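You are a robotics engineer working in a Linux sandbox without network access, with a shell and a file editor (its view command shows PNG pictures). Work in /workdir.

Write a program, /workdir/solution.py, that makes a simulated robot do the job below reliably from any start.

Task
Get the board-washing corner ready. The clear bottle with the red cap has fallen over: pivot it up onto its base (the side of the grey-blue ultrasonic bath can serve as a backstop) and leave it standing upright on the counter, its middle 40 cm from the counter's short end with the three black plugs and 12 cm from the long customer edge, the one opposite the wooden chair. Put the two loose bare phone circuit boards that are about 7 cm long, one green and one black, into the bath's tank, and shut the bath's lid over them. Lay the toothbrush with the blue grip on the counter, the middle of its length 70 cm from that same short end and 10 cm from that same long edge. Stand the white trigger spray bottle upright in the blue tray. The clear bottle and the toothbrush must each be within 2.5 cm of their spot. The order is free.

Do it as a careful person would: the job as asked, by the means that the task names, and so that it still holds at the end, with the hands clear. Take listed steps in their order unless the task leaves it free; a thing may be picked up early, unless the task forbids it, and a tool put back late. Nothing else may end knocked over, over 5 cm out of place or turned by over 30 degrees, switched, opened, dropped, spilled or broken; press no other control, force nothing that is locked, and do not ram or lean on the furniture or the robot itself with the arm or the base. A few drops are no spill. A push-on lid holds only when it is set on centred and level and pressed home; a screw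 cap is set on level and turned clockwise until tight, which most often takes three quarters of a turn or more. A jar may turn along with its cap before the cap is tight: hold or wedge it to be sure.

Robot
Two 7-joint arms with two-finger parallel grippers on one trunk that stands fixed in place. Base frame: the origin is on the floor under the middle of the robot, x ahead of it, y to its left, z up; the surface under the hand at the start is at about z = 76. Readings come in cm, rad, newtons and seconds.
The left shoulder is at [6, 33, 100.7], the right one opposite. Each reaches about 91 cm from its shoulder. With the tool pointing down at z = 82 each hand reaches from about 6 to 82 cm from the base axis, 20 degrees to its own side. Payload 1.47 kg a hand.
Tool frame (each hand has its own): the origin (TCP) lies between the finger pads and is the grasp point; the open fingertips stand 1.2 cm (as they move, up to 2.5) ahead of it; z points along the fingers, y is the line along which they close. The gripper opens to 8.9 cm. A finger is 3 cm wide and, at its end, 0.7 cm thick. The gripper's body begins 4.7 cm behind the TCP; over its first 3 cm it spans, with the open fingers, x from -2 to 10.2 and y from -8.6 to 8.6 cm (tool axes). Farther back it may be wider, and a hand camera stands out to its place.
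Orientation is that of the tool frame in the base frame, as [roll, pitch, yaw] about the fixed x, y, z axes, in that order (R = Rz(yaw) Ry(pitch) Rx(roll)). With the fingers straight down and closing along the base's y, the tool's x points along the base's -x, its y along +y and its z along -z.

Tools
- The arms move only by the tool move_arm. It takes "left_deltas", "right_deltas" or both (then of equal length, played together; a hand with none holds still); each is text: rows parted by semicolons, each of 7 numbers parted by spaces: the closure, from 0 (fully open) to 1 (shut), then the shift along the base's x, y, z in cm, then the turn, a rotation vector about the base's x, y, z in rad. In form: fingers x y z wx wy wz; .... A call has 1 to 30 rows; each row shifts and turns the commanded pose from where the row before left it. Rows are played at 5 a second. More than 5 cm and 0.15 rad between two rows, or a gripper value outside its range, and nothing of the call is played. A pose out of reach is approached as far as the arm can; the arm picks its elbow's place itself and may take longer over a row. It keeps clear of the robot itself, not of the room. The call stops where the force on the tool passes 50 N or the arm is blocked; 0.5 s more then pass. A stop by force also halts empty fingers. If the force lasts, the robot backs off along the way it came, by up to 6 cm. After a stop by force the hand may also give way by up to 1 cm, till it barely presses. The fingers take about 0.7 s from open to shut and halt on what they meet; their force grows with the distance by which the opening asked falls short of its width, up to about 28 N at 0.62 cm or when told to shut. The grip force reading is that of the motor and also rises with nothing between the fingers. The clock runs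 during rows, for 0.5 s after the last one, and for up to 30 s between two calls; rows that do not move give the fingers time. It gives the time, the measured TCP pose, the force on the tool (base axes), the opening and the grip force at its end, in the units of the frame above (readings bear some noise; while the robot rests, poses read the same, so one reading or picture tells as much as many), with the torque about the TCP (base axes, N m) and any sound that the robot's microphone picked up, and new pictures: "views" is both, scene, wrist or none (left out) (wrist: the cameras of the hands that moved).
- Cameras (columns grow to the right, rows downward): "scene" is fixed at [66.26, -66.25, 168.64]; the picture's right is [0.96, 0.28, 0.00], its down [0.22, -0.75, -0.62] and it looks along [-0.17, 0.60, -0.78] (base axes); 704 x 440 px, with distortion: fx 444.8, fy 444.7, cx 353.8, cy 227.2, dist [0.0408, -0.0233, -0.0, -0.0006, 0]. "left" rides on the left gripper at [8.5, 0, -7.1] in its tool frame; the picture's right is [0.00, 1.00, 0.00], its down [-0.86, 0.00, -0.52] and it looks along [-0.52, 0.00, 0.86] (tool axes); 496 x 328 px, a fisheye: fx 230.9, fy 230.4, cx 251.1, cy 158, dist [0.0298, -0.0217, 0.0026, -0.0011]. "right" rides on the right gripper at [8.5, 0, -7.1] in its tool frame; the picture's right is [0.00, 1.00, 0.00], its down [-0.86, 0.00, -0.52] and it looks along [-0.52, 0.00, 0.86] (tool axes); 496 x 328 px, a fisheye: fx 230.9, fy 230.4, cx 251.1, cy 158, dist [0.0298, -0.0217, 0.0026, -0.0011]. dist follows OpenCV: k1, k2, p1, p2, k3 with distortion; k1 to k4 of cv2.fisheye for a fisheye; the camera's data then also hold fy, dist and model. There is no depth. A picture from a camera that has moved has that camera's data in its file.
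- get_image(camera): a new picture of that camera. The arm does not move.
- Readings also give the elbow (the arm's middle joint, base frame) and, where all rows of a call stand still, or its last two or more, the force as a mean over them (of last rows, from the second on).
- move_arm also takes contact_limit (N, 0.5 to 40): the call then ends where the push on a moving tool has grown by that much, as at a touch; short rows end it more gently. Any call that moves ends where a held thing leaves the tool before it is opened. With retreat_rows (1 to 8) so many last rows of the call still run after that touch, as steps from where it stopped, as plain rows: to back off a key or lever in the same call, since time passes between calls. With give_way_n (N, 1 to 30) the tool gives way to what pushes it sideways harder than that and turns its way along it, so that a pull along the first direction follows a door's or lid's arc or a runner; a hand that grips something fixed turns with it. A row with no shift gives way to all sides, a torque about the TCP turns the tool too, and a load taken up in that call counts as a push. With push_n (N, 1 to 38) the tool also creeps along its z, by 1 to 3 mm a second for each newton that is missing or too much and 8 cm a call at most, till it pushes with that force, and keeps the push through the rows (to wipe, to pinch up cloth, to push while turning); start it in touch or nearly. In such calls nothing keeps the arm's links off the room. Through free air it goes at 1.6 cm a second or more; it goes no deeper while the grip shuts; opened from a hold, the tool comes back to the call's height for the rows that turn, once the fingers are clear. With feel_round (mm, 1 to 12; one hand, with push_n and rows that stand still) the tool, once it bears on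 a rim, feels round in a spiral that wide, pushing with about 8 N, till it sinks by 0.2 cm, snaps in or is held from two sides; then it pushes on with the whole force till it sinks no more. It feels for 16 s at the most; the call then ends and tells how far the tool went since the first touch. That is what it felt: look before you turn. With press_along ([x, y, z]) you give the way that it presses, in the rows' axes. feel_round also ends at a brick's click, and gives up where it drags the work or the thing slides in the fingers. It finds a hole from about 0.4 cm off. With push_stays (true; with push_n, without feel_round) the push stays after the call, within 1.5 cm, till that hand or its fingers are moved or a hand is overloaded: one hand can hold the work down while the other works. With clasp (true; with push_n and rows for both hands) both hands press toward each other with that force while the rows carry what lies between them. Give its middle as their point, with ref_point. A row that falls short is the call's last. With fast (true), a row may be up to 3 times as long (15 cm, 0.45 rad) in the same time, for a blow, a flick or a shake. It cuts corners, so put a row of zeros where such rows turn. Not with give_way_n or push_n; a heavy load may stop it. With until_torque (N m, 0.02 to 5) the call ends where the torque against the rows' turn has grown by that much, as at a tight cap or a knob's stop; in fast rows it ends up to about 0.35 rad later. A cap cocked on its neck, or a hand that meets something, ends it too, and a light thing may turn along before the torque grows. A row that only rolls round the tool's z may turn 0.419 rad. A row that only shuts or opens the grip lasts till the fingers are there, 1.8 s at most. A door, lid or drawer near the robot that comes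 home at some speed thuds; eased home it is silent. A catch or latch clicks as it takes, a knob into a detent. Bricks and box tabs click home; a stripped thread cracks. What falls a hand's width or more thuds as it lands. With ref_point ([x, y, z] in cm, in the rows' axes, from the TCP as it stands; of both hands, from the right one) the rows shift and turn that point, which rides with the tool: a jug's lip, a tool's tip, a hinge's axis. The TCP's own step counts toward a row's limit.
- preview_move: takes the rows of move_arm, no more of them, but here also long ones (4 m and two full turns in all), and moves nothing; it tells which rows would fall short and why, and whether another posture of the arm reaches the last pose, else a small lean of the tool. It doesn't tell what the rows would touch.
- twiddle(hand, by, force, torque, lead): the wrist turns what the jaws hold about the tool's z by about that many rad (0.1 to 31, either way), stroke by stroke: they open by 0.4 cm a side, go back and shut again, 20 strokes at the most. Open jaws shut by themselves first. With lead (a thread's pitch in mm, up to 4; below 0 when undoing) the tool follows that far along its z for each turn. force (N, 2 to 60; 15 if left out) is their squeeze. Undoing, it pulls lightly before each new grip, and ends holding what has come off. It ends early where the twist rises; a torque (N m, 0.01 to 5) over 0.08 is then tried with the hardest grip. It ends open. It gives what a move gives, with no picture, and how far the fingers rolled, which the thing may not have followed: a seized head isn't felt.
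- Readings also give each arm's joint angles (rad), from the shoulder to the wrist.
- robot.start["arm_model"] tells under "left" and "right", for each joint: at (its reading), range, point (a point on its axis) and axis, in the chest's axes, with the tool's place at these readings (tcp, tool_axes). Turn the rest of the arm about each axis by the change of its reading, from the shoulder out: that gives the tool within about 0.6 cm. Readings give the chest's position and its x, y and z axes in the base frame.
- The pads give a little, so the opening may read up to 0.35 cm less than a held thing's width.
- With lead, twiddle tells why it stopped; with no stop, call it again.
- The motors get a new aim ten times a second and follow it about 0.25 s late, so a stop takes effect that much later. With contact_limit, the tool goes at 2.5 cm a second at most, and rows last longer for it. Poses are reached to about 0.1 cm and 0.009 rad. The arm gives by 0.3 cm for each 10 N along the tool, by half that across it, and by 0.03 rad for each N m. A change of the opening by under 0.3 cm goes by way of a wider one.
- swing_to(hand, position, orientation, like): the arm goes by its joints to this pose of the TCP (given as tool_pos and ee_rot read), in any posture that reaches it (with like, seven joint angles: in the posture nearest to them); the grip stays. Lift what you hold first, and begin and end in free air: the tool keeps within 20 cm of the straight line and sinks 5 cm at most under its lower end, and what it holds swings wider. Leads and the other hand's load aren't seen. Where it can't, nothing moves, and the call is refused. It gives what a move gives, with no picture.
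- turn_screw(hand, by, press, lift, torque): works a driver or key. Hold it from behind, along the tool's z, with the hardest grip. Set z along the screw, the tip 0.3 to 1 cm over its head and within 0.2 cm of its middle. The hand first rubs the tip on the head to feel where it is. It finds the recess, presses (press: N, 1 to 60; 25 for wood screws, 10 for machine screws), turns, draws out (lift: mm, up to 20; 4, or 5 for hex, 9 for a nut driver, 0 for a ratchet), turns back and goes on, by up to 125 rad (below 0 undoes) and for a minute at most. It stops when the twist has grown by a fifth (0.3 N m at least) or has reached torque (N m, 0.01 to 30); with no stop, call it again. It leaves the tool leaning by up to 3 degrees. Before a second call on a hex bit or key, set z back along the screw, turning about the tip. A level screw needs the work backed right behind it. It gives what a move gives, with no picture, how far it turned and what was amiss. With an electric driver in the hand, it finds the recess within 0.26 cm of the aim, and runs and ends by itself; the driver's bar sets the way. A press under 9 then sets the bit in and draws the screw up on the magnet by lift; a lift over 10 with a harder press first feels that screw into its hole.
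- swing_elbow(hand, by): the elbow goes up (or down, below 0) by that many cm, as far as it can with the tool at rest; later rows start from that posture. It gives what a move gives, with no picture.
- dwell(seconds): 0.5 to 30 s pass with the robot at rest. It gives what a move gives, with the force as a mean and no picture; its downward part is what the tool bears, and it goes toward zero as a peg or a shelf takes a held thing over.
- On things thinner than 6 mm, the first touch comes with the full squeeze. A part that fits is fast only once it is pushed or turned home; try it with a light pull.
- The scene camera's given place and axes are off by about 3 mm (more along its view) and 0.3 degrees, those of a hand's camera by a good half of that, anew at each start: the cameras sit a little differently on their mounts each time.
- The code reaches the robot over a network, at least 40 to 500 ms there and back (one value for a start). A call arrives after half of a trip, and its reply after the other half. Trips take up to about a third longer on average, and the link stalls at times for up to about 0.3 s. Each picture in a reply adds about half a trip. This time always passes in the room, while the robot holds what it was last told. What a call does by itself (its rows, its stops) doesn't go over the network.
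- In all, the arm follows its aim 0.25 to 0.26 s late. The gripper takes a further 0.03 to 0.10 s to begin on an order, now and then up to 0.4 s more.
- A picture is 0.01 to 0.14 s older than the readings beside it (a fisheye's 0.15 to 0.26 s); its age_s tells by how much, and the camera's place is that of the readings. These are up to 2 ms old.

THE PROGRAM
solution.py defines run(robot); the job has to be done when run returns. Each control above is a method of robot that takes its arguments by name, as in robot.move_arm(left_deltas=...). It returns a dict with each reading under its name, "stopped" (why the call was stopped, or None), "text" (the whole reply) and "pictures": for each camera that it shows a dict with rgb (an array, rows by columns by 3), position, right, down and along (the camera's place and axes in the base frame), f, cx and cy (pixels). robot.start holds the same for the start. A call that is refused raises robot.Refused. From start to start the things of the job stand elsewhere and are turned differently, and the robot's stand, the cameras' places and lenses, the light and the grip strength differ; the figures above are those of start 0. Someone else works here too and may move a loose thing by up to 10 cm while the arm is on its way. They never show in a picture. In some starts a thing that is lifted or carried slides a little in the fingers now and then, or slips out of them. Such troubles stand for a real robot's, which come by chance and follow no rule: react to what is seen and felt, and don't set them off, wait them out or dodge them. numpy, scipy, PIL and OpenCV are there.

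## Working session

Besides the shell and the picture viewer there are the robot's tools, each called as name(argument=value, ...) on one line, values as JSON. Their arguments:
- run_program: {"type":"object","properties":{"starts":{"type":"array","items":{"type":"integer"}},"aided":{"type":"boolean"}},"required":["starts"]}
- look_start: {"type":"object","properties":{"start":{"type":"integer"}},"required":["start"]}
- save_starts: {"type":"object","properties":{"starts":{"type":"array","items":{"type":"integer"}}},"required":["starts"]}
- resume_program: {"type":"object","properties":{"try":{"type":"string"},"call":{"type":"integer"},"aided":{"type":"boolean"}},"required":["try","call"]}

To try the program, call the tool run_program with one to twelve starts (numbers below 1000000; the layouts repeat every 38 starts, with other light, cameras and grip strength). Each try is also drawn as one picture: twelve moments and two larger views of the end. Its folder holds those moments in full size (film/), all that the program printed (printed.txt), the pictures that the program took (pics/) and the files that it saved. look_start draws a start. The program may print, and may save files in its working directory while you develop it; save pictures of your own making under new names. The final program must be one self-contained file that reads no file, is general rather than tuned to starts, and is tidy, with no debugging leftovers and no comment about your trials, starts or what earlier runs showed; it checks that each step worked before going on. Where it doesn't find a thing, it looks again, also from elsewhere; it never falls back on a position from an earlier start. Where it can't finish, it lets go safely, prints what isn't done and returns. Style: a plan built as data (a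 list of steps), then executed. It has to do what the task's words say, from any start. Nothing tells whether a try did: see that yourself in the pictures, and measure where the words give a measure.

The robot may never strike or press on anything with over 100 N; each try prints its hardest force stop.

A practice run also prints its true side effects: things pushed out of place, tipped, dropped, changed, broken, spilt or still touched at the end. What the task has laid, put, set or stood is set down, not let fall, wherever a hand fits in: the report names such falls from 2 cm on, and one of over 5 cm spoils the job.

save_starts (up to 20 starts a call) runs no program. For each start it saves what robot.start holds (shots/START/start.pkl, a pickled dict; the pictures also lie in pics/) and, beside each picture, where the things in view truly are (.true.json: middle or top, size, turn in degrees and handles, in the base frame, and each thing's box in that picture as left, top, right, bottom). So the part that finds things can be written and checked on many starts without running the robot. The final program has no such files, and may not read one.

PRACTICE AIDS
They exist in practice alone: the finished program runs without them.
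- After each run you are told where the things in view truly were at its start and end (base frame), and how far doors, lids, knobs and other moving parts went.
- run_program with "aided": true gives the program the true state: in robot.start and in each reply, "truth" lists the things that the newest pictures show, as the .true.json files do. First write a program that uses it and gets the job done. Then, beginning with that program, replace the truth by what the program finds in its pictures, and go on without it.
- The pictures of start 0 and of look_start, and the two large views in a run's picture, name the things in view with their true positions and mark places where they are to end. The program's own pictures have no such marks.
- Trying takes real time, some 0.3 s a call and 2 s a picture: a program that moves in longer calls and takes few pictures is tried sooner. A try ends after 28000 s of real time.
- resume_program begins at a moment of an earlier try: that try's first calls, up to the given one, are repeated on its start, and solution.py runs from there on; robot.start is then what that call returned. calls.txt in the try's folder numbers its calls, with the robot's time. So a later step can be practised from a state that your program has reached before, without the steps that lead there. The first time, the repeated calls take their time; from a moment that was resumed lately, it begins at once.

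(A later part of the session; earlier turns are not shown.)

```bash
cd /workdir && cat src/35_options.py src/40_rig.py
```

```text
# ------------------------------------------------------------------------- ways to do each step


class Grip(NamedTuple):
    opening: float                          # while the fingers come and go
    width: float                            # of the thing between them
    footing: float = 0.0                    # the fingertips first feel for the counter, or what lies this high on it,
    press: float = 0.0                      # and stay pressed to it by this much
    weight: float = 0.0                     # N, of a thing that is heavy enough to be felt
    slack: float = 0.55                     # by which the width may differ
    sink: float = 0.0                       # of the hand as it opens, so that no ledge stays hooked on a pad


BRUSH_GRIP = Grip(3.2, 1.15, 1.2, -0.1)
END_GRIP = Grip(8.55, BOARD_LENGTH, 0.55, 0.12)
SIDE_GRIP = Grip(6.0, 4.4, 0.55, 0.08)
CAP_GRIP = Grip(6.4, 3.45, weight=2.6)
HEAD_GRIP = Grip(6.4, 2.85, weight=8.2, slack=0.8, sink=0.6)
LID_OPENING = 8.45
LOOK_BACK = 9.0
SKIM = 0.9                                  # bottles are carried this high over the counter
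LEANS = (0, 15, -15, 30, -30)


def leaning(yaws, pitches=LEANS, rolls=(0,)):
    """Tool axes to choose from, each with its cost."""
    return [(0.03 * abs(pitch) + 0.15 * abs(roll), downward(yaw, pitch, roll))
            for yaw, pitch, roll in product(yaws, pitches, rolls)]


def both_ways(yaw):
    return yaw, yaw + 180


def views_of(point, yaws, pitches):
    """High poses from which a hand's camera has the point in clear view; the first ones are preferred."""
    for (i, yaw), (j, pitch) in product(enumerate(yaws), enumerate(pitches)):
        axes = downward(yaw, pitch)
        ray, lens = axes @ CLEAR_RAY, axes @ LENS
        place = point - lens + ray * (SAFE_HEIGHT + lens[2] - point[2]) / ray[2]
        yield Option(0.2 * i + 0.7 * j, {"look": Leg([Pose(place, axes)], WIDEST)})


def top_views(point, counter):
    return views_of(point, counter.yaw + np.array([0, 30, -30, 70, -70]), (23, 35, 10, 48))


def side_views(sprayer):
    return views_of(sprayer.at((0, 0, 20)), sprayer.yaw + np.array([90, -90, 55, -55, 125, -125]), (55, -9))


def tank_views(bath):
    for pitch in (0, 14, 24):
        yield Option(0.05 * pitch, {"look": Leg([Pose(bath.at((0, 0, 27)), downward(bath.yaw, pitch))], WIDEST)})


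def ways_up(arm, pose, opening):
    for back, rise in ((0, 0), (0, 5), (5, 0), (0, 12), (5, 8), (0, 20)):
        poses = [arm.raised(pose.backed(back), rise), arm.above(pose)]
        yield Option(0.01 * (back + rise), {"rise": Leg(poses, opening, room=3.0)})


def way_back(name, grip, held, trail, solids):
    """The trail from its end back to where the held thing could be set down, and the pose for that."""
    way, first = [trail[-1], *map(Pose, *between(trail[::-1], 2.0, 0.1))], trail[0]
    for i, pose in enumerate(way):
        down = pose.raised(first.p[2] - pose.p[2])
        if np.allclose(pose.R[2], first.R[2], atol=0.05) and holding(name, grip, held)([down]).clearance(pose, solids) > 0.8:
            return way[:i + 1], down
    return way, first


def picks(name, thing, grip, grasps, then):
    """Take hold of a thing; `then(held, grasp)` yields what follows, given its pose in the tool frame."""
    for cost, grasp in grasps:
        held = grasp.inverse().times(thing)
        follow = partial(then, held)
        for extra, look in ((0, grasp.backed(LOOK_BACK)), (0.5, grasp.raised(LOOK_BACK))):
            legs = {"look": Leg([look], grip.opening),
                    "reach": Leg([grasp], grip.opening, (name, "clutter"), room=0.8, grip=grip, held=held, onward=follow)}
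            yield Option(cost + extra, legs, partial(follow, grasp))


def holding(name, grip, held):
    return partial(Leg, opening=grip.width, carries=name, load=spheres(SHAPES[name], held))


def puts(name, grip, ways, held, start, touches=(), room=1.5):
    """Carry a held thing through the poses of one of the ways, each with its cost, and set it down at the last."""
    laden = holding(name, grip, held)
    for cost, way in ways:
        lifted = start.raised(max(0, way[0].p[2] - start.times(held).p[2]))
        *carry, end = (pose.times(held.inverse()) for pose in way)
        turning = sum(np.linalg.norm(a.offset(b)[1]) for a, b in zip([start, *carry], carry))
        yield Option(cost + 0.4 * turning, {
            "lift": laden([lifted], touches=(*BOARDS, "tray", "clutter"), room=0.3),
            "carry": laden(carry, room=min(room, 1.0)),
            "lower": laden([end], touches=touches, room=room),
            "leave": Leg([end.raised(6)], grip.opening, touches, carries=name, room=0)})


def straight(goals, height):
    """The direct ways to the goals, at that height over the counter."""
    return [(cost, [goal.raised(height), goal]) for cost, goal in goals]


def detours(counter, thing, goal):
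    """Ways to begin a low carry, each with its cost: straight on, or by a lane along the counter."""
    corners = [counter.at((x, counter.local(end)[1], 0)) for x in (6, 13, 20) for end in (thing.p, goal)]
    return [(0, []), *((1, [level(corner, thing.yaw).raised(SKIM)]) for corner in corners)]


def free_places(things, name):
    """Places on the customer side, with their distances to the nearest other thing."""
    places = things["counter"].at([(x, y, 0) for x in range(6, 23, 4) for y in range(-60, -5, 4)])
    return places, Solids(things).gaps(places + UP, ("counter", name), within=20.0)


def over_tray(things, points):
    """How many of the points lie over the tray."""
    return np.all(np.abs(things["tray"].local(points)[:, :2]) < (7.9, 4.9), axis=1).sum() if "tray" in things else 0


def brush_options(things):
    """Hold the brush at one of several places; after a slip it may lie in the tray or across its rim."""
    brush, counter = level(things["brush"].p, things["brush"].yaw), things["counter"]
    goals = [(np.hypot(*shift) * 2, level(counter.at(np.add(BRUSH_SPOT, (*shift, 0))), brush.yaw + spin))
             for spin in (0, 20, -20, 45, -45, 70, -70, 90, -90)
             for shift in ((0, 0), (-1.2, 0), (1.2, 0), (0, 1.2), (0, -1.2))]
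    for rank, u in enumerate((-2.3, 1.2, -5.4, 4.3, -8.4, 7.5)):
        ends_in = over_tray(things, brush.at([(u - 2, 0, 0), (u + 2, 0, 0)]))
        raised = brush.raised((0, TRAY_RIM + 0.3, TRAY_FLOOR + 0.3)[ends_in])
        grasps = [(cost + rank, resting(raised.at((u, 0, 0)), axes, BRUSH_GRIP.opening))
                  for cost, axes in leaning(both_ways(brush.yaw), (*LEANS, 42, -42), (0, 8, -8))]
        yield from picks("brush", raised, BRUSH_GRIP, grasps, partial(puts, "brush", BRUSH_GRIP, straight(goals, 4.0)))


def face_up(board):
    """The turn that tells which face of a board lies up."""
    return Pose(np.zeros(3), turn(X, 180 * (board.R[2, 2] < 0)))


def tank_puts(things, name, held, start):
    """Carry a board over the open lid, leaning the hand as far as the reach needs, and down into the tank."""
    bath, laden = things["bath"], holding(name, END_GRIP, held)
    lifted = start.raised(TOP + 23 - start.times(held).p[2])
    for (tilt, lean), x, yaw in product(((0, 0), (0, 14), (3, 17), (5, 19), (7, 21)), (0.2, 0.6, 1.0), (90, -90)):
        goal = Pose(np.array([x, 0, TANK_FLOOR + 0.04 * tilt]), turn(Y, -tilt) @ turn(UP, yaw))
        end = bath.times(goal).times(face_up(things[name])).times(held.inverse())
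        over, inside = (Pose(end.p + height * UP, turn(bath.R[:, 1], -degrees) @ end.R)
                        for height, degrees in ((18.5, lean - tilt), (6, (lean - tilt) / 5)))
        yield Option(0.05 * lean + 0.5 * x + 0.4 * np.linalg.norm(start.offset(end)[1]), {
            "lift": laden([lifted], touches=BOARDS, room=0.3),
            "carry": laden([over]),
            "lower": laden([inside, end], touches=BOARDS, room=0.8),
            "leave": Leg([inside, over], END_GRIP.opening, BOARDS, room=0)})


def end_grasp(board, axes):
    return resting(level(board.p).p + 0.6 * unit(axes[:, 0] * [1, 1, 0]), axes, END_GRIP.opening)


def tank_options(things, name):
    """Hold a board by its ends, the one grip that fits into the tank."""
    board = things[name]
    grasps = [(4 * cost, end_grasp(board, axes)) for cost, axes in leaning(both_ways(board.yaw + 90), (0, 7, -7))]
    return picks(name, board, END_GRIP, grasps, partial(tank_puts, things, name))


def roomy_places(things, name):
    """Places, with their costs, where a board could be held by its ends; the nearest and freest first."""
    solids, found = Solids(things), []
    for place, gap in zip(*free_places(things, name)):
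        grasp = end_grasp(level(place), downward(things["bath"].yaw))
        room = min(gap - 4, Leg([grasp], END_GRIP.opening, carries=name).clearance(grasp.raised(23), solids))
        cramped = 2 * max(0, 3.5 - room) + max(0, 38 - apart(SHOULDERS, place).min())
        if room > 1:
            found.append((0.05 * apart(place, things[name].p) + cramped, place))
    return sorted(found, key=itemgetter(0))


def shift_options(things, name):
    """Hold a board in any way and lay it where there is room to hold it by its ends."""
    board = things[name]
    goals = [(cost, level(place, things["bath"].yaw + spin).times(face_up(board)))
             for cost, place in roomy_places(things, name)[:4] for spin in (90, -90, 60, -60, 120, -120)]
    for grip, across, points in ((SIDE_GRIP, 0, ((-0.8, 0, 0), (-2.4, 0, 0), (0.6, 0, 0))), (END_GRIP, 90, ((0, -0.7, 0),))):
        grasps = [(2 * cost + 0.5 * rank, resting(level(board.at(point)).p, axes, grip.opening))
                  for cost, axes in leaning(both_ways(board.yaw + across), (*LEANS, 42, -42))
                  for rank, point in enumerate(points)]
        yield from picks(name, board, grip, grasps, partial(puts, name, grip, straight(goals, 1.2)))


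def drags(name, thing, places, presses, touches):
    """Slide a thing that can't be held to one of the places, with the shut fingers pressed on top of it."""
    def slides(start):
        laden = holding(name, Grip(0, 0), start.inverse().times(thing))
        for cost, place in places:
            end = start.shifted(place - level(thing.p).p)
            yield Option(cost, {
                "free": laden([start.toward(end, 0.25)], touches=(*touches, "bath", "bottle", "fixtures"), room=0),
                "drag": laden([end], touches=touches, room=0.5),
                "leave": Leg([end.backed(LOOK_BACK)], 0, touches, room=0)})

    for cost, start in presses:
        yield Option(cost, {"look": Leg([start.backed(LOOK_BACK)], SIDE_GRIP.opening),
                            "reach": Leg([start], 0, (name, *set(touches) - {"tray"}), room=0.8)}, partial(slides, start))


def board_drags(things, name):
    board = things[name]
    others = [things[other].p for other in BOARDS if other != name and other in things]
    points = {u: level(board.at((u, -0.3, 0))).p + 0.35 * UP for u in (-0.3, -2.2, 1.6)}
    presses = [(cost + 0.3 * abs(u) + sum(max(0, 5 - apart(point, other)) for other in others), resting(point, axes, 0))
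               for u, point in points.items() for cost, axes in leaning(range(0, 360, 30), (0, 20, -20, 35, -35, 48, -48))]
    return drags(name, board, roomy_places(things, name)[:12], presses, BOARDS)


def brush_drags(things):
    """Slide the brush lengthwise along the counter, so that one of its ends comes to lie free."""
    brush, solids = level(things["brush"].p, things["brush"].yaw), Solids(things)
    if over_tray(things, brush.at([(u, 0, 0) for u in range(-9, 10)])):
        return []
    places = [(-solids.gaps(brush.at([(2 * u, 0, 1)]), ("brush", "counter", "clutter"))[0], brush.at((u, 0, 0)))
              for u in (-5, 5)]
    presses = [(cost + 0.3 * abs(u + 3.5), resting(brush.at((u, 0, 1.45)), axes, 0))
               for u in (-3.5, -6, -1) for cost, axes in leaning(both_ways(brush.yaw))]
    return drags("brush", brush, places, presses, ("brush", "tray", "clutter"))


def on_heel(foot, yaw, degrees):
    """The bottle, its cap toward yaw, rolled up so far on the edge of its base."""
    heel = level(foot, yaw).at((-HEEL * np.radians(degrees), 0, HEEL))
    axes = turn(UP, yaw) @ turn(Y, 90 - degrees)
    return Pose(heel - axes @ (BOTTLE_RADIUS - HEEL, 0, HEEL), axes)


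def pivots(things, held, grasp):
    """Pivot the bottle on the edge of its base, which slides clear of the open lid meanwhile.

    The bottle may also turn about that edge on its way up, to keep the wrist within reach.
    """
    bottle, laden = things["bottle"], holding("bottle", CAP_GRIP, held)
    yaw = heading(bottle.R[:, 2])
    foot = level(bottle.at((0, 0, HEEL)), yaw)
    for back, aside, spin in product((0, 4, 8, 11), (0, 4, -4), (0, 45, -45, 75, -75, 100, -100)):
        arc = [on_heel(foot.at(np.array([back, aside, 0]) * min(1, degrees / 65) ** 0.7),
                       yaw + spin * (degrees / 92) ** 2, degrees) for degrees in np.linspace(0, 92, 22)[1:]]
        if min(things["counter"].local(arc[-1].p)[:2] * (1, -1)) < 6:
            continue
        on_board = sum(apart(arc[-1].p, things[name].p) < 5.5 for name in BOARDS if name in things)
        poses = [pose.times(held.inverse()) for pose in arc]
        yield Option(0.1 * back + 0.2 * abs(aside) + 0.01 * abs(spin) + on_board, {
            "raise": laden(poses[:3], touches=("bath", "tray", *BOARDS), room=0.5),
            "pivot": laden(poses[3:], touches=BOARDS),
            "leave": Leg([poses[-1].raised(7)], CAP_GRIP.opening, carries="bottle")})


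def pivot_options(things):
    bottle = things["bottle"]
    cap, yaw = bottle.at((0, 0, CAP_HEIGHT)), heading(-bottle.R[:, 2])
    tools = [(0.03 * abs(slope - 66), axes) for slope in (44, 55, 66, 77, 88)
             for axes in (downward(yaw, 90 - slope), downward(yaw + 180, slope - 90))]
    grasps = [(cost, Pose(cap, axes).backed(0.5)) for cost, axes in tools]
    return picks("bottle", bottle, CAP_GRIP, grasps, partial(pivots, things))


def bottle_options(things, places):
    """Move the standing bottle, just clear of the counter, to one of the places, each with its cost."""
    bottle, counter = things["bottle"], things["counter"]
    goals = [(cost, level(place, bottle.yaw + spin)) for cost, place in places for spin in (0, 30, -30)]
    ways = [(cost + extra, [*lead, *way])
            for cost, way in straight(goals, SKIM) for extra, lead in detours(counter, bottle, way[-1].p)]
    grasps = [(cost, Pose(bottle.at((0, 0, CAP_HEIGHT + 0.6)), axes))
              for cost, axes in leaning(range(0, 360, 30), (0, 20, -20))]
    return picks("bottle", bottle, CAP_GRIP, grasps, partial(puts, "bottle", CAP_GRIP, ways, room=0.5))


def spot_options(things):
    shifts = ((0, 0, 0), (-1.2, 0, 0), (1.2, 0, 0), (0, 1.2, 0), (0, -1.2, 0))
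    return bottle_options(things, [(2 * np.linalg.norm(shift), things["counter"].at(np.add(BOTTLE_SPOT, shift)))
                                   for shift in shifts])


def aside_options(things, boards):
    """Stand the bottle where it leaves room round the boards."""
    spot = things["counter"].at(BOTTLE_SPOT)
    places = [(0.1 * apart(place, spot) + sum(max(0, 17 - apart(place, things[name].p)) for name in boards), place)
              for place, gap in zip(*free_places(things, "bottle")) if gap > 5]
    return bottle_options(things, sorted(places, key=lambda entry: entry[0])[:8]) if places else []


def lid_options(things):
    """Push the lid along its arc with the fingertips, one on each side of its handle."""
    bath = things["bath"]
    for pitch, (yaw, side) in product((30, 22, 40, 50), ((bath.yaw, 1), (bath.yaw + 180, -1))):
        axes = downward(yaw, side * pitch)
        lids = [lid_pose(bath, degrees) for degrees in np.linspace(LID_OPEN, 0, 21)]
        arc = [lid.times(resting(np.array([7.5, 0, LID_SKIN]), lid.R.T @ axes, LID_OPENING)) for lid in lids]
        before = arc[0].shifted(2.5 * lids[0].R[:, 2])
        yield Option(0.04 * abs(pitch - 30) + (side < 0), {
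            "look": Leg([before.backed(LOOK_BACK)], LID_OPENING),
            "reach": Leg([before], LID_OPENING, room=0.5),
            "push": Leg(arc, LID_OPENING, ("bath",), carries="lid"),
            "leave": Leg([arc[-1].backed(LOOK_BACK)], LID_OPENING, ("bath",), carries="lid")})


def tray_puts(things, held, start):
    """Carry the sprayer low up to the tray, and lift it over the rim with its broad side ahead.

    That way it could only tip on the rim toward a finger. It is turned lengthwise over the tray.
    """
    tray, sprayer, height = things["tray"], start.times(held), TRAY_RIM + 0.7
    gates = [(3, (0, 11.5, 0), 0), (11, (14.5, 0, 0), 0),
             *((3 + 0.3 * abs(v), (13.5, v, 0), spin) for v in (0, 3, -3, 5.5, -5.5) for spin in (90, -90))]
    ways = []
    for yaw in both_ways(tray.yaw):
        last = [level(tray.p, yaw).raised(height), level(tray.p, yaw).raised(TRAY_FLOOR)]
        ways.append((0.7 * apart(sprayer.p, tray.p), last))
        for cost, point, spin in gates:
            gate = level(tray.at(point * np.sign(tray.local(sprayer.p))), yaw + spin)
            over = [gate.raised(SKIM), gate.raised(height), level(tray.p, gate.yaw).raised(height)]
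            ways += [(cost + extra, [*lead, *over, *last]) for extra, lead in detours(things["counter"], sprayer, gate.p)]
    return puts("sprayer", HEAD_GRIP, ways, held, start, ("tray", "clutter"), room=0.8)


def sprayer_options(things):
    """Hold it from above, best down at the collar and with the camera on the side of the nozzle."""
    sprayer = things["sprayer"]
    grasps = [(cost + extra + 1.5 * (axes[:, 0] @ sprayer.R[:, 0] > 0), Pose(sprayer.at((0, 0, height)), axes))
              for extra, height, pitches in ((0, COLLAR_HEIGHT, (0,)), (4, HEAD_HEIGHT, LEANS))
              for cost, axes in leaning(both_ways(sprayer.yaw), pitches)]
    return picks("sprayer", sprayer, HEAD_GRIP, grasps, partial(tray_puts, things))


# ----------------------------------------------------------------------------------- the robot


class Rig:
    """The robot, commanded by poses."""

    def __init__(self, robot):
        self.robot, self.readings = robot, dict(robot.start)
        chest = Pose(np.array(robot.start["chest position"]), np.array(robot.start["chest axes"]).T)
        self.arms = {hand: Arm(robot.start["arm_model"][hand], chest) for hand in HANDS}
        self.opening = dict.fromkeys(HANDS, WIDEST)

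    def call(self, control, **arguments):
        try:
            return getattr(self.robot, control)(**arguments)
        except self.robot.Refused as refusal:
            raise Trouble(f"{control} was refused: {refusal}") from refusal

    def read(self, hand, name):
        return np.array(self.readings[f"{hand}_{name}"], float)

    def pose(self, hand):
        return Pose(self.read(hand, "tool_pos"), Rotation.from_euler("xyz", self.read(hand, "ee_rot")).as_matrix())

    def holds(self, hand, grip):
        return abs(self.read(hand, "grip_width") - grip.width) < grip.slack

    def load(self, hand):
        """The weight that the hand bears at rest."""
        return -self.play(hand, np.zeros((3, 6)))[f"{hand}_mean force"][2]

    def rows(self, hand, steps, openings):
        rows = np.column_stack([np.clip(1 - np.array(openings) / WIDEST, 0, 1), steps])
        return {f"{hand}_deltas": "; ".join(" ".join(f"{value:.4f}" for value in row) for row in rows)}

    def play(self, hand, steps, openings=None, **options):
        """Plays rows of shift and turn, with the opening kept or given for each row."""
        openings = openings or [self.opening[hand]] * len(steps)
        self.opening[hand] = openings[-1]
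        reply = self.call("move_arm", **self.rows(hand, steps, openings), **options)
        self.readings.update(reply)
        return reply

    def can_follow(self, route):
        poses = [self.pose(route.hand), *route.poses]
        steps = [np.concatenate(a.offset(b)) for a, b in zip(poses, poses[1:])]
        reply = self.call("preview_move", **self.rows(route.hand, steps, [self.opening[route.hand]] * len(steps)))
        return "would fall short" not in reply["text"]

    def move(self, hand, poses, pace=3.0, limit=None):
        """Follows straight lines through the poses; with a force limit, tells whether a touch ended it."""
        start = self.pose(hand)
        points, axes = between([start, *poses], pace, min(0.12, 0.07 * pace))
        before = np.concatenate([[start.R], axes[:-1]])
        spins = Rotation.from_matrix(axes @ before.transpose(0, 2, 1)).as_rotvec()
        steps = np.vstack([np.hstack([np.diff(points, axis=0, prepend=[start.p]), spins]), np.zeros(6)])
        guard = {"contact_limit": limit} if limit else {}
        for first in range(0, len(steps), 30):
            stopped = self.play(hand, steps[first:first + 30], **guard)["stopped"]
            if stopped and limit and "as was asked" in stopped:
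                return True
            if stopped:
                raise Trouble(f"the {hand} arm {stopped}")
        if not self.pose(hand).near(poses[-1], 1.2, 5):
            raise Trouble(f"the {hand} arm fell short of its pose")
        return False

    def swing(self, hand, pose, posture):
        angles = Rotation.from_matrix(pose.R).as_euler("xyz")
        reply = self.call("swing_to", hand=hand, position=pose.p.tolist(), orientation=angles.tolist(),
                          like=posture.tolist())
        self.readings.update(reply)
        if reply["stopped"]:
            raise Trouble(f"the {hand} arm {reply['stopped']}")

    def open(self, hand, opening):
        if abs(opening - self.opening[hand]) > 0.05:
            self.play(hand, np.zeros((2, 6)), [opening] * 2)

    def squeeze(self, hand, grip):
        """Shuts the fingers on a thing; the hand draws back as much as the fingertips advance."""
        openings = np.linspace(self.opening[hand], grip.width, 4)
        steps = np.zeros((6, 6))
        if grip.footing:
            steps[:3, :3] = -np.diff(fingertip(openings))[:, None] * self.pose(hand).R[:, 2] + grip.press / 3 * -UP
        self.play(hand, steps, [*openings[1:], *[max(0.0, grip.width - 1.2)] * 3])

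    def release(self, hand, grip):
        """Opens the fingers in three stages, while the hand sinks as far as the grip asks."""
        steps = np.zeros((7, 6))
        steps[0:6:2, 2] = -grip.sink / 3
        stages = np.linspace(grip.width, grip.opening, 4)[1:]
        self.play(hand, steps, [self.opening[hand], *np.repeat(stages, 2)])

    def body(self):
        """Spheres that fill both arms and hands."""
        rows = []
        for hand, arm in self.arms.items():
            joints = arm.forward(self.read(hand, "joint angles")[None])[2][0]
            links = np.vstack([np.linspace(a, b, 10) for a, b in zip(joints[[0, 3, 4]], joints[[3, 4, 6]])])
            opening = round(float(self.read(hand, "grip_width")), 1)
            palm_edge = np.linspace((2.05, -4.2, -5.7, 1), (2.05, 4.2, -5.7, 1), 15)
            gripper = np.vstack([finger_spheres(opening), palm_spheres(opening), palm_edge])
            gripper[:, :3] = self.pose(hand).at(gripper[:, :3])
            rows += [np.column_stack([links, np.full(len(links), 7.0)]), gripper]
        return np.vstack(rows)

    def views(self):
        return [View(picture, self.body()) for picture in self.readings["pictures"].values()]

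    def look(self, hand):
        """Lets the hand come to rest and takes pictures from it and from the scene camera."""
        self.play(hand, np.zeros((2, 6)), views="both")
        return self.views()
```

```bash
cd /workdir && cat src/50_vision.py
```

```text
# -------------------------------------------------------------------------------------- vision
# A thing is found by drawing its coloured parts as a camera would see them, and sliding and turning
# that drawing over the picture, both laid flat onto a level plane at the height of those parts.

IN, OUT, ANY = 1, 2, 3                      # a part has the colour, lacks it, or tells nothing


def ramp(values, low, high):
    return np.clip((values - low) / (high - low), 0, 1)


class Tones:
    """Of each pixel of a flattened picture: lightness, and red and blue as logarithms against green."""

    def __init__(self, rgb, pitch):
        red, green, blue = np.log(np.maximum(rgb, 0) + 0.04).transpose(2, 0, 1)
        self.red, self.blue, self.light, self.pitch = red - green, blue - green, rgb.mean(2), pitch
        self.green = -(self.red + self.blue) / 2

    def square(self, size):
        return np.ones((int(size / self.pitch) | 1,) * 2, np.uint8)

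    def against(self, operation, size):
        """Lightness relative to the surroundings, with dark or bright things under that size taken out."""
        return self.light / (cv2.morphologyEx(self.light, operation, self.square(size)) + 1e-3)

    def dark(self, full, none, size=8):
        return ramp(self.against(cv2.MORPH_CLOSE, size), none, full)

    def bright(self, full, none):
        return ramp(self.against(cv2.MORPH_OPEN, 1.5), none, full)

    def pale(self):
        """Where nothing dark or coloured is near."""
        return cv2.erode(ramp(np.hypot(self.red, self.blue), 0.16, 0.08) * ramp(self.light, 0.35, 0.5), self.square(1))

    def on_blue(self):
        return cv2.morphologyEx(ramp(self.blue, 0.12, 0.24), cv2.MORPH_CLOSE, self.square(1.5))

    def corroded(self):
        """Where a greenish spot is near."""
        spots = cv2.GaussianBlur(-self.red - 2 * np.maximum(self.blue, 0), (0, 0), 0.2 / self.pitch)
        return ramp(cv2.dilate(spots, self.square(7)), 0.05, 0.09)


COLOURS = {
    "worktop": lambda t: ramp(t.light - 3 * np.maximum(t.blue, 0), 0.45, 0.8),
    "slate": lambda t: ramp(t.blue - t.red, 0.08, 0.18) * ramp(t.red, -0.04, -0.09) * ramp(t.blue, 0, 0.04),
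    "not slate": lambda t: 1 - COLOURS["slate"](t),
    "red": lambda t: ramp(t.red, 0.25, 0.55) * ramp(np.abs(t.blue), 0.35, 0.2),
    "blue": lambda t: ramp(t.blue, 0.12, 0.24) * ramp(t.red, 0.05, -0.05),
    "violet": lambda t: COLOURS["blue"](t) * ramp(t.red + 0.85 * t.blue, -0.02, 0.04),
    "teal": lambda t: ramp(t.red, -0.1, -0.32) * ramp(np.abs(t.blue), 0.2, 0.12),
    "green": lambda t: ramp(t.green, 0.03, 0.1) * ramp(t.blue, 0.02, -0.02),
    "black": lambda t: t.dark(0.48, 0.8) * ramp(np.hypot(t.red, t.blue), 0.22, 0.12) * (0.6 + 0.4 * t.corroded()),
    "dark": lambda t: t.dark(0.5, 0.85),
    "dim": lambda t: t.dark(0.62, 0.88),
    "glass": lambda t: ramp(t.red, -0.015, -0.05) * ramp(t.red, -0.16, -0.11) * ramp(t.blue, 0.09, 0.05),
    "speck": lambda t: t.dark(0.85, 1.0, 3) * t.pale(),
    "ridge": lambda t: np.maximum(t.bright(1.1, 1.0) * t.pale(), t.bright(1.5, 1.3) * t.on_blue()),
}


def box(low, high):
    return np.array(list(product(*zip(low, high))), float)


def drum(*rings):
    """Points on circles round the z axis, each given by its height and radius."""
    return np.array([(radius * np.cos(angle), radius * np.sin(angle), z)
                     for z, radius in rings for angle in np.radians(np.arange(0, 360, 20))])


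class Look(NamedTuple):
    """How a thing shows when it rests in one way."""
    rest: Pose                              # the thing's pose where its anchor is at the origin and its yaw zero
    height: float                           # of the anchor, the middle of its most striking part
    size: float                             # of that part
    reach: float                            # of the drawing round the anchor
    pitch: float                            # of the drawing's pixels
    ring: float                             # width of the surroundings that should lack the colour
    layers: tuple                           # weight, colour, and parts in the order of painting
    needs: float                            # the least quality of a fit
    turns: range = range(0, 360, 15)
    depth: float = 45                       # from the customer edge, within which it is first looked for
    rival: tuple = ()                       # layers of a like thing, which must not fit better
    shown: float = 0.6                      # the least share of the drawing that must be in clear view


def at_rest(x=0.0, y=0.0, z=0.0, axes=np.eye(3)):
    return Pose(np.array([x, y, z], float), axes)


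def board_layers(colour, shade):
    """An L-shaped plate whose two shields may gleam."""
    shields = [(ANY, box((-2.9, -0.7, 0.1), (-0.6, 1.4, 0.1))), (ANY, box((2.3, -1.5, 0.1), (3.3, 0.1, 0.1)))]
    main, tab = box((-3.6, -2.2, 0.1), (1.9, 2.2, 0.1)), box((1.9, -2.2, 0.1), (3.6, 0.6, 0.1))
    plate = [(IN, main), (IN, tab), *shields]
    return (0.55, colour, plate), (0.25, shade, plate), (0.2, shade, [(IN, tab), (ANY, main), *shields])


def board_looks(layers, rival):
    return [Look(at_rest(axes=turn(X, roll)), 0.1, 5, 5.5, 0.08, 0.8, layers, needs, depth=28, rival=rival)
            for roll, needs in ((0, 0.54), (180, 0.61))]


def brush_layers(way):
    """Grip, neck and bristles; with way -1, the head is at the wrong end of the grip."""
    def part(start, end, width, low, high):
        return box((way * start - 3.5, -width / 2, low), (way * end - 3.5, width / 2, high))

    return ((0.7, "violet", [(IN, part(-3.5, 3.5, 1.2, 0.5, 1.0))]),
            (0.15, "ridge", [(ANY, part(3.5, 11.5, 0.6, 0.7, 0.7)), (IN, part(6.3, 9.7, 0.5, 0.7, 0.7))]),
            (0.15, "speck", [(IN, part(10.3, 12.8, 1.0, 0.8, 1.6))]))


def counter_layers():
    """The white top ends at the customer edge, and at the short end as far as the socket board."""
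    everything = (ANY, box((-20, -99, 0), (99, 20, 0)))
    yield 0.5, "worktop", [everything, (OUT, box((-5, -75, 0), (0, 0, 0))), (IN, box((0, -75, 0), (4, 0, 0)))]
    yield 0.5, "worktop", [everything, (OUT, box((0, 0, 0), (22, 8, 0))), (IN, box((0, -6, 0), (22, 0, 0)))]


def bath_layers():
    """The housing, the tank's mouth, and the display and key; the open lid may hide some of each."""
    body, desk = box((-5.2, -7.8, 0.5), (5.2, 7.8, 9.8)), box((-5.1, -13.3, 0.5), (5.1, -7.8, 7))
    mouth = box((-3.85, -6.5, 9.8), (3.85, 6.5, 9.8))
    display, key = box((-3.5, -12.4, 7), (-1.7, -8.9, 7)), box((1.9, -11.4, 7), (3.3, -10, 7))
    lid = (ANY, lid_pose(at_rest(), LID_OPEN).at(box((0, -8, 0), (10.6, 8, 1))))
    yield 0.35, "slate", [(IN, desk), (ANY, display), (ANY, key), (IN, body), (ANY, mouth), lid]
    yield 0.4, "not slate", [(IN, mouth), lid]
    yield 0.25, "not slate", [(IN, display), (IN, key), (OUT, body)]


def sprayer_layers():
    """Collar, trigger and nozzle each count for themselves; the white head hides parts of them."""
    collar, trigger = drum((20.7, 1.55), (23, 1.55)) - 0.25 * X, box((-4.55, -0.5, 20.2), (-4.05, 0.5, 24))
    nozzle, nozzle_top = (box((-6, -0.8, z), (-4.75, 0.8, 26.65)) for z in (25.3, 26.65))
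    head = [(OUT, box((-4.6, -1.3, 24), (2.6, 1.3, 26.9))), (OUT, box((-2, -1.3, 23.5), (3.5, 1.3, 25)))]
    body = (ANY, box((-5.2, -3, 1), (5.2, 3, 10)))
    yield 0.4, "teal", [body, (ANY, trigger), (IN, collar), *head]
    yield 0.2, "teal", [body, (ANY, collar), (IN, trigger), (ANY, nozzle), *head]
    yield 0.4, "teal", [(ANY, trigger), (IN, nozzle), *head, (IN, nozzle_top)]


GREEN_PLATE, BLACK_PLATE = board_layers("green", "dim"), board_layers("black", "dark")
CAP = [(IN, drum((17.5, 1.7), (20.2, 1.7)))]
SHOULDER = [(ANY, drum((0, 3.3), (10.6, 3.3))), (IN, drum((10.6, 3.3), (11.7, 3.2), (16.6, 1.4))), (ANY, CAP[0][1])]
LOOKS = {
    "counter": [Look(at_rest(-13, 35), 0, 0, 50, 0.2, 8, tuple(counter_layers()), 0.65, range(-66, 67, 6))],
    "bath": [Look(at_rest(), 9.8, 16, 17, 0.1, 1.0, tuple(bath_layers()), 0.65)],
    "bottle": [Look(at_rest(-18.75, 0, 3.2, turn(Y, 90)), 3.2, 3.2, 12, 0.1, 0.8,
                    ((0.65, "red", CAP), (0.35, "glass", SHOULDER)), 0.52, range(0, 360, 10)),
               Look(at_rest(), 18.75, 3.4, 5, 0.06, 0.7, ((1, "red", CAP),), 0.66, range(1))],
    "tray": [Look(at_rest(), 1, 11, 12, 0.15, 1, ((1, "blue", [(IN, box((-7.9, -4.9, 0.3), (7.9, 4.9, 1.6)))]),),
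                  0.7, range(0, 180, 10), shown=0.35)],
    "brush": [Look(at_rest(3.5), 0.7, 2.5, 14.5, 0.1, 0.6, brush_layers(1), 0.5, range(0, 360, 10),
                   rival=brush_layers(-1))],
    "sprayer": [Look(at_rest(), 22, 3, 11, 0.08, 0.6, tuple(sprayer_layers()), 0.55, depth=30)],
    "green board": board_looks(GREEN_PLATE, BLACK_PLATE),
    "black board": board_looks(BLACK_PLATE, GREEN_PLATE),
}


def balanced(rgb):
    """Scales a picture so that the counter's white becomes 1; burnt-out pixels stay without colour."""
    light = rgb.mean(2) + 1
    white = np.percentile(light, 88)
    sound = np.where(rgb.max(2) < 250, light, 0)
    bright = sound >= min(0.85 * white, np.percentile(sound, 96))
    cast = np.median((rgb[bright] + 1) / light[bright, None], axis=0)
    return (np.minimum(rgb / cast, 255 / cast.max()) / white).astype(np.float32)


class View:
    """A picture, balanced to the white of the counter, and the camera that took it."""

    def __init__(self, picture, robot_spheres):
        self.origin = np.array(picture["position"], float)
        self.axes = np.array([picture["right"], picture["down"], picture["along"]], float)
        self.focal = np.array([picture["f"], picture.get("fy", picture["f"])])
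        self.centre = np.array([picture["cx"], picture["cy"]])
        self.dist, self.fisheye = picture["dist"], picture["model"] == "fisheye"
        rgb = np.asarray(picture["rgb"], np.float32)
        self.clear = np.zeros(rgb.shape[:2], np.uint8)
        cv2.circle(self.clear, self.centre.astype(int).tolist(), int(1.12 * self.focal[0]), 1, -1)
        ranges = np.linalg.norm(robot_spheres[:, :3] - self.origin, axis=1)
        for pixel, radius, distance in zip(self.project(robot_spheres[:, :3]), robot_spheres[:, 3], ranges):
            if distance > radius + 4:
                cv2.circle(self.clear, pixel.astype(int).tolist(), int(self.focal[0] * (radius + 0.45) / distance), 0, -1)
        self.rgb = balanced(rgb)

    def project(self, points):
        """Pixels of the points; those that the lens can't take in lie far outside the picture."""
        local = (points - self.origin) @ self.axes.T
        off_axis = np.hypot(local[..., 0], local[..., 1]) + 1e-9
        angle = np.arctan2(off_axis, local[..., 2])
        radius = angle if self.fisheye else np.tan(np.minimum(angle, 1.0))
        radius = radius * np.polyval([*(self.dist[::-1] if self.fisheye else self.dist[1::-1]), 1], radius ** 2)
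        return self.centre + self.focal * local[..., :2] * (np.where(angle < 1.3, radius, 9) / off_axis)[..., None]


class Patch:
    """What a view shows of a level square round a point, as if seen from straight above."""

    def __init__(self, view, middle, reach, pitch, hiders):
        self.eye, self.middle, self.pitch, self.half = view.origin, middle, pitch, int(reach / pitch)
        ticks = np.arange(-self.half, self.half + 1) * pitch
        pixels = view.project(middle + ticks[:, None] * X + ticks[:, None, None] * Y).astype(np.float32)
        self.tones = Tones(cv2.remap(view.rgb, pixels, None, cv2.INTER_LINEAR, None, cv2.BORDER_REPLICATE), pitch)
        self.clear = cv2.remap(view.clear, pixels, None, cv2.INTER_NEAREST)
        for corners in hiders:
            if corners[:, 2].max() > middle[2] + 0.5 and corners[:, 2].min() < self.eye[2] - 3:
                self.paint(self.clear, np.clip(corners, [-999, -999, middle[2]], 999), 0, middle)
        self.signs = cache(self.sign)

    def sign(self, colour):
        """Up to 0.5 where a pixel has the colour, down to -0.5 where it lacks it, and 0 where it is hidden."""
        signs = ((COLOURS[colour](self.tones) - 0.5) * self.clear).astype(np.float32)
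        return cv2.GaussianBlur(signs, (0, 0), 0.14 / self.pitch)

    def paint(self, canvas, corners, value, middle):
        """Fills the outline that the corners have from the camera, on a square canvas round the middle."""
        sight = corners - self.eye
        flat = self.eye + sight * ((middle[2] - self.eye[2]) / np.minimum(sight[:, 2:], -3))
        pixels = (flat - middle)[:, :2] / self.pitch + len(canvas) // 2
        cv2.fillConvexPoly(canvas, cv2.convexHull(np.round(pixels * 16).astype(np.int32)), value, cv2.LINE_8, 4)

    def stencils(self, look, anchor):
        """For each layer its weight, its colour, and which pixels round the anchor should have and lack it."""
        pose, side = anchor.times(look.rest), 2 * int(look.reach / self.pitch) + 1
        brush = cv2.getStructuringElement(cv2.MORPH_ELLIPSE, (2 * round(look.ring / self.pitch) + 1,) * 2)
        for weight, colour, parts in look.layers:
            canvas = np.zeros((side, side), np.uint8)
            for role, corners in parts:
                self.paint(canvas, pose.at(corners), role, anchor.p + look.height * UP)
            inside = (canvas == IN).astype(np.uint8)
            around = cv2.dilate(inside, brush) * ((canvas == 0) | (canvas == OUT))
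            if inside.any() and around.any():
                shown = min(1, inside.sum() * self.pitch ** 2 / 1.2)
                yield weight * shown, colour, *(mask / np.float32(mask.sum()) for mask in (inside, around))

    def match(self, look, yaw):
        """Slides the drawing over the patch; returns the best score and the anchor's pose for it."""
        scores = np.zeros((2 * (self.half - int(look.reach / self.pitch)) + 1,) * 2)
        for weight, colour, inside, around in self.stencils(look, level(self.middle, yaw)):
            scores += weight * cv2.matchTemplate(self.signs(colour), inside - around, cv2.TM_CCORR)
        row, column = np.array(np.unravel_index(scores.argmax(), scores.shape)) - len(scores) // 2
        return float(scores.max()), level(self.middle + self.pitch * (column * X + row * Y), yaw)

    def judge(self, look, anchor):
        """How well the parts in clear view stand out from their surroundings, and their share of the drawing."""
        column, row = np.round((anchor.p - self.middle)[:2] / self.pitch).astype(int) + self.half
        half = int(look.reach / self.pitch)
        window = np.s_[row - half:row + half + 1, column - half:column + half + 1]
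        total, share = 0.0, 1e-6
        for weight, colour, inside, around in self.stencils(look, anchor):
            seen, surroundings = (np.sum(self.clear[window] * mask) + 1e-6 for mask in (inside, around))
            part = weight * min(seen, 2 * surroundings) * (seen > 0.02)
            total += part * np.sum(self.signs(colour)[window] * (inside / seen - around / surroundings))
            share += part
        return total / share, share


class Sighting(NamedTuple):
    pose: Pose
    margin: float                           # by which the fit of what is in clear view beats the look's needs
    share: float                            # of the drawing in clear view
    doubt: float                            # how far off the pose may be


def fit(look, view, hiders, seed, slack, yaws):
    """The best fit of a look with its anchor near the seed, first roughly and then finely."""
    def patch(point, slack, pitch):
        return Patch(view, level(point).p + look.height * UP, look.reach + slack, pitch, hiders)

    def ranked(patch, yaws):
        return sorted((patch.match(look, yaw) for yaw in yaws), key=itemgetter(0), reverse=True)

    def refined(yaw):
        best = fine.match(look, yaw)
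        for step in look.turns.step / np.array([2, 4, 8, 16]):
            best = max(best, *ranked(fine, (best[1].yaw - step, best[1].yaw + step)), key=itemgetter(0))
        return best

    if view.origin[2] < TOP + look.height + 8:
        return None
    rough = patch(seed, slack, 3 * look.pitch)
    if rough.clear.mean() < 0.05:
        return None
    leads = ranked(rough, yaws)[:3]
    fine = patch(leads[0][1].p, 12 * look.pitch, look.pitch)
    anchor = ranked(fine, [lead.yaw for _, lead in leads])[0][1]
    if len(yaws) > 1:
        anchor = max(map(refined, both_ways(anchor.yaw) if look.rival else [anchor.yaw]), key=itemgetter(0))[1]
    quality, share = fine.judge(look, anchor)
    needs = max(look.needs, np.prod(fine.judge(look._replace(layers=look.rival), anchor)) / share + 0.02)
    sight = view.origin - fine.middle
    return Sighting(anchor.times(look.rest), quality - needs, share, 0.2 + 0.012 * (sight @ sight) / sight[2] / share)


def seeds(look, view, hiders, counter, allowed):
    """Allowed places where the look's first colour stands out at about its size."""
    middle = counter.at((25, -70, look.height))
    if view.origin[2] < middle[2] + 8:
        return
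    patch = Patch(view, middle, 80, 0.4, hiders)
    ticks = np.arange(-patch.half, patch.half + 1) * patch.pitch
    places = middle + ticks[:, None] * X + ticks[:, None, None] * Y
    colour = (patch.signs(look.layers[0][1]) + 0.5) * patch.clear * (counter.local(places)[..., 0] > 0)
    narrow, wide = (cv2.GaussianBlur(colour, (0, 0), factor * look.size / patch.pitch) for factor in (0.3, 0.7))
    contrast = (narrow - wide) * allowed(places)
    for _ in range(4):
        row, column = np.unravel_index(contrast.argmax(), contrast.shape)
        if contrast[row, column] > 0.06:
            yield places[row, column]
        cv2.circle(contrast, (int(column), int(row)), int(0.8 * look.size / patch.pitch), 0, -1)


def hiders_of(name, things):
    """Corners of the boxes that may hide the thing."""
    own = {name, "counter", "clutter", "robot", *{"bath": ["lid"], "brush": ["tray"]}.get(name, [])}
    return [pose.at(box(middle - half - radius, middle + half + radius))
            for other, pose in things.items() if other not in own for middle, half, radius in SHAPES[other]]


def surest(name, sightings):
    """Of the convincing sightings that agree with the best one, that with the least doubt."""
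    good = [seen for seen in sightings
            if seen and seen.margin > 0 and seen.share > LOOKS[name][0].shown and seen.doubt < 3]
    best = max(good, key=lambda seen: seen.margin * seen.share ** 2 / (1 + seen.doubt), default=None)
    return min((seen for seen in good if seen.pose.near(best.pose, 3, 20)), key=attrgetter("doubt"), default=None)


def look_of(name, pose):
    """The look of a thing that rests in this pose, and the pose of that look's anchor."""
    anchors = [(look, pose.times(look.rest.inverse())) for look in LOOKS[name]]
    return max(anchors, key=lambda entry: entry[1].R[2, 2])


def track(name, views, things, doubt):
    """Looks for a thing round its last pose, which stands if it agrees with a view that is less sure.

    Returns a sighting or None, and whether that place is in view at all.
    """
    last, hiders = things[name], hiders_of(name, things)
    usual, anchor = look_of(name, last)
    glimpses = [fit(usual, view, hiders, anchor.p, 0.6, [anchor.yaw]) for view in views]
    glimpses = [seen for seen in glimpses if seen and seen.share > 0.3 and seen.doubt < 2.5]
    if not glimpses:
        return None, False

    def agrees(seen):
        return seen.margin > 0 and seen.pose.near(last, 0.6 * (doubt + seen.doubt), 180 if len(usual.turns) == 1 else 20)

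    glimpse, kept = min(glimpses, key=attrgetter("doubt")), Sighting(last, 0, 0, doubt)
    if agrees(glimpse) and glimpse.doubt > 1.1 * doubt:
        return kept, True
    looks = [look for look in LOOKS[name] if look.height == usual.height]
    sighting = surest(name, [fit(look, view, hiders, anchor.p, 3, look.turns) for look in looks for view in views])
    if not sighting:
        return kept if agrees(glimpse) else None, True
    faint = sighting.margin < 0.05 and sighting.doubt > 1.0
    if sighting.doubt > 1.1 * doubt and (faint or agrees(sighting) or agrees(glimpse)):
        return kept, True
    return sighting, True


def detect(name, views, things):
    """Looks for a thing on the part of the counter where it belongs, and near its last pose."""
    counter, hiders = things["counter"], hiders_of(name, things)

    def allowed(look, places):
        x, y, _ = np.moveaxis(counter.local(places), -1, 0)
        return (x < look.depth) & (y < 0) | (apart(places, things[name].p) < 13 if name in things else False)

    def credible(seen):
        """From afar, a standing bottle's cap looks like that of one lying farther off."""
        toppled = name in things and abs(things[name].R[2, 2]) > 0.9 > abs(seen.pose.R[2, 2])
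        return allowed(LOOKS[name][0], seen.pose.p) and not (toppled and (seen.doubt > 1.3 or seen.margin < 0.06))

    found = [fit(look, view, hiders, seed, look.size / 2 + 1, look.turns) for look in LOOKS[name] for view in views
             for seed in seeds(look, view, hiders, counter, partial(allowed, look))]
    return surest(name, [seen for seen in found if seen and credible(seen)])


def find_counter(views):
    look = LOOKS["counter"][0]
    return surest("counter", [fit(look, view, [], 50 * X, 45, look.turns) for view in views])


def uppermost_in_tank(views, things):
    """The board that lies on top in the tank, as a hand's camera shows it, or None."""
    hiders, scores = hiders_of("", {part: things[part] for part in ("bath", "lid")}), {None: 0.28}
    for name, view in product(BOARDS, [view for view in views if view.fisheye]):
        looks = [look._replace(height=TANK_FLOOR + 0.3, rest=look.rest.raised(TANK_FLOOR), needs=0, rival=())
                 for look in LOOKS[name]]
        fits = [fit(look, view, hiders, things["bath"].p, 3.5, look.turns) for look in looks]
        scores[name] = max((seen.margin * seen.share for seen in fits if seen), default=0)
    return max(scores, key=scores.get)
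```

```bash
cd /workdir && ls runs | tail -14 && ls runs/034_start243 && cat dev/rep.sh dev/hook.py dev/build.py && cat runs/034_start243/printed.txt | head -40
```

```text
033_start226
033_start227
034_start228
034_start229
034_start230
034_start232
034_start234
034_start237
034_start240
034_start241
034_start243
034_start245
034_start246
034_start247
calls.txt
film
film.png
log.txt
look00.pkl
look01.pkl
look02.pkl
look03.pkl
look04.pkl
look05.pkl
look06.pkl
look07.pkl
look08.pkl
look09.pkl
look10.pkl
look11.pkl
look12.pkl
look13.pkl
look14.pkl
look15.pkl
look16.pkl
look17.pkl
look18.pkl
look19.pkl
look20.pkl
look21.pkl
look22.pkl
look23.pkl
look24.pkl
look25.pkl
look26.pkl
look27.pkl
look28.pkl
look29.pkl
look30.pkl
look31.pkl
look32.pkl
look33.pkl
look34.pkl
pics
printed.txt
solution.py
#!/bin/bash
# usage: rep.sh RUN  -> brief of each start's log
for d in /workdir/runs/$1_start*; do n=${d##*start}; echo "--- $n (layout $((n%38))) looks $(grep -c '\[look' $d/log.txt)"; grep -v '^    #\|^      \[look\|^== \|^      track\|^      detect\|^      counter\|^      tank' $d/log.txt | sed 's/; the commanded.*//; s/stopped in row [0-9]* (.* hand)//' | cut -c1-150; grep ' BAD' $d/log.txt | sort | uniq -c | sort -rn | head -4| cut -c1-130; done
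import sys, pickle, time, os
sys.path.insert(0, '/workdir/dev')
import world, types
np.set_printoptions(precision=2, suppress=True, linewidth=200)
_P = types.SimpleNamespace(**globals())
_S = dict(truth={}, fresh={}, n=0, calls=0, t0=time.time())
_call = Rig.call
import builtins
_LOG = open('log.txt', 'w', buffering=1)
def log(*a): builtins.print(*a, file=_LOG)
def print(*a): log(*a); (a[0].startswith(("All", "Not")) and builtins.print(*a))
def _take(reply):
    if reply.get('pictures'):
        T = world.keyed(reply.get('truth') or [])
        _S['fresh'] = T; _S['truth'].update(T)
        pickle.dump(dict(pictures=reply['pictures'], truth=T, all=dict(_S['truth']), readings={k: v for k, v in reply.items() if k not in ('pictures', 'text', 'truth')}, things={k: tuple(v) for k, v in _S['job'].things.items()} if 'job' in _S else {}, doubts=dict(_S['job'].doubts) if 'job' in _S else {}, tag=_S.get('tag')), open('look%02d.pkl' % _S['n'], 'wb'))
        log('      [look %d]' % _S['n']); _S['n'] += 1
def call(self, control, **a):
    r = _call(self, control, **a); _S['calls'] += 1
    h = a.get('hand') or ('left' if 'left_deltas' in a else 'right')
    L = {**self.readings, **r}
    if control == 'preview_move':
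        log('    #%d preview' % _S['calls'], r['text'][:200]); return r
    log('    #%d %s %s t%.0f' % (_S['calls'], control[:2], h[0], L['time_s']), L[h + '_tool_pos'], 'F', r.get(h + '_mean force', L[h + '_wrist_force']), 'q', np.round(L[h + '_joint angles'], 1), 'w', L[h + '_grip_width'], 'lim', a.get('contact_limit', ''), 'TOUCH' if 'as was asked' in (r['stopped'] or '') else r['stopped'] or '', [l[:160] for l in r['text'].split('\n') if not l.startswith(('left_', 'right_', 'time', 'chest', 'stopped in', 'truth', '{', '[', 'left joints', 'right joints', 'picture'))] or '')
    _take(r); return r
Rig.call = call
_init = Job.__init__
def init(self, robot):
    _init(self, robot); _take(robot.start); _S['job'] = self
Job.__init__ = init
_attempt = attempt
def attempt(what, action):
    log('==', what, '(real %.0f s)' % (time.time() - _S['t0'])); _S['tag'] = what
    return _attempt(what, action)
def _true(name):
    F = dict(_S['truth'])
    F.pop('lid', None)
    if 'lid' in _S['fresh']: F['lid'] = _S['fresh']['lid']
    return world.poses(_P, F).get(name), any(world.NAMES.get(k) == name for k in _S['fresh'])
def _err(name, pose):
    true, fresh = _true(name)
    if true is None: return ''
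    if name == 'bottle':
        d = pose.at((0, 0, 19)) - true.at((0, 0, 19)); y = 0 if pose.R[2, 2] > .9 else wrapped(heading(pose.R[:, 2]) - heading(true.R[:, 2]))
    elif name == 'counter':
        return 'err spots %s %s' % tuple(true.local(pose.at(s))[:2] - s[:2] for s in (BOTTLE_SPOT, BRUSH_SPOT))
    else:
        d = pose.p - true.p; y = wrapped(pose.yaw - true.yaw)
        if name == 'tray': y = (y + 90) % 180 - 90
        if pose.R[2, 2] * true.R[2, 2] < 0: y = 999
    bad = (np.linalg.norm(d[:2]) > 1.5 or abs(y) > 12) and fresh
    return 'err %s %.0f%s%s' % (d, y, '' if fresh else ' stale', ' BAD' if bad else '')
def _wrap(f, label):
    def g(name, *a):
        t0 = time.time(); r = f(name, *a); s = r[0] if label == 'track' else r
        if label == 'track' and not r[1]: return r
        log('      %s %s' % (label, name), 'None' if not s else ('kept' if s.share == 0 else 'm%.2f sh%.2f d%.2f' % s[1:]) + ' %s %.0f ' % (s.pose.p, s.pose.yaw) + _err(name, s.pose), '%.1fs' % (time.time() - t0))
        return r
    return g
track, detect = _wrap(track, 'track'), _wrap(detect, 'detect')
_uit = uppermost_in_tank
def uppermost_in_tank(*a):
    r = _uit(*a); log('      tank', r); return r
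_fc = find_counter
def find_counter(views):
    s = _fc(views); log('      counter', s and ('m%.2f sh%.2f d%.2f ' % s[1:] + _err('counter', s.pose))); return s

if 'only' in MODE: PLAN[:] = PLAN[-2:]
if 'front' in MODE: PLAN[:] = PLAN[:-2]
if MODE.startswith('slip'):
    _bring, _play = Job.bring, Rig.play
    _I = dict(done=set(), armed=None, rng=None)
    def bring(self, name, route, grip, trail):
        if _I['rng'] is None:
            _I['rng'] = np.random.default_rng(int(abs(self.things['sprayer' if 'sprayer' in self.things else 'bath'].p[:2] @ (977, 131))))
        key = name + str('tank' if route.legs['lift'].poses[0].p[2] > 95 and name in BOARDS else '')
        if key not in _I['done'] and (MODE == 'slip' or any(w in name for w in MODE.split('-')[1:])):
            _I['done'].add(key)
            way = np.array([trail[-1].p] + [p.p for leg in ('lift', 'carry') for p in route.legs[leg].poses])
            total = np.linalg.norm(np.diff(way, axis=0), axis=1).sum(); first = np.linalg.norm(way[1] - way[0])
            _I['armed'] = [0.7 * first + _I['rng'].random() * (total - 0.7 * first), grip]
            if 'late' in MODE:
                ps = [trail[-1]] + [p for leg in ('lift', 'carry') for p in route.legs[leg].poses]
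                total = sum(max(np.linalg.norm(a.offset(b)[0]), 4 * np.linalg.norm(a.offset(b)[1])) for a, b in zip(ps, ps[1:]))
                _I['armed'][0] = total - _I['rng'].uniform(1, 18)
            if 'near' in MODE and key.endswith('tank'): _I['armed'][0] = total - _I['rng'].uniform(2, 12)
            log('  INJECT', name, 'at %.1f of %.1f (lift %.1f)' % (_I['armed'][0], total, first))
        try: return _bring(self, name, route, grip, trail)
        finally: _I['armed'] = None
    def play(self, hand, steps, openings=None, **options):
        if _I['armed'] and not openings:
            left, grip = _I['armed']; run = np.cumsum(np.maximum(np.linalg.norm(np.array(steps)[:, :3], axis=1), 4 * ('late' in MODE) * np.linalg.norm(np.array(steps)[:, 3:], axis=1)))
            if run[-1] < left: _I['armed'][0] -= run[-1]
            else:
                _I['armed'] = None; k = max(0, int(np.searchsorted(run, left)) - (0 if grip.weight else 2)); shut = self.opening[hand]
                steps = np.vstack([steps, np.zeros((3, 6))])[:min(30, k + 4)]
                wide = self.read(hand, 'grip_width') + 0.45
                r = _play(self, hand, steps, [shut] * k + [wide] * (len(steps) - k), **options)
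                _play(self, hand, np.zeros((3, 6)), [shut] * 3)
                if not r['stopped']: r['stopped'] = 'injected: as was asked' if grip.weight else 'injected: the held thing left the tool'
                return r
        return _play(self, hand, steps, openings, **options)
    Job.bring, Rig.play = bring, play
import sys,glob
mode=sys.argv[1] if len(sys.argv)>1 else ''
src=''.join(open(f).read() for f in sorted(glob.glob('/workdir/src/*.py'))).rstrip()+'\n'
open('/workdir/dev/prog.py','w').write(src)
if mode=='lib': sys.exit()
if mode: src+=f'\n\nMODE={mode!r}\n'+open('/workdir/dev/hook.py').read()
open('/workdir/solution.py','w').write(src)
print(len(src.split('\n')),'lines')
All steps are done.
```

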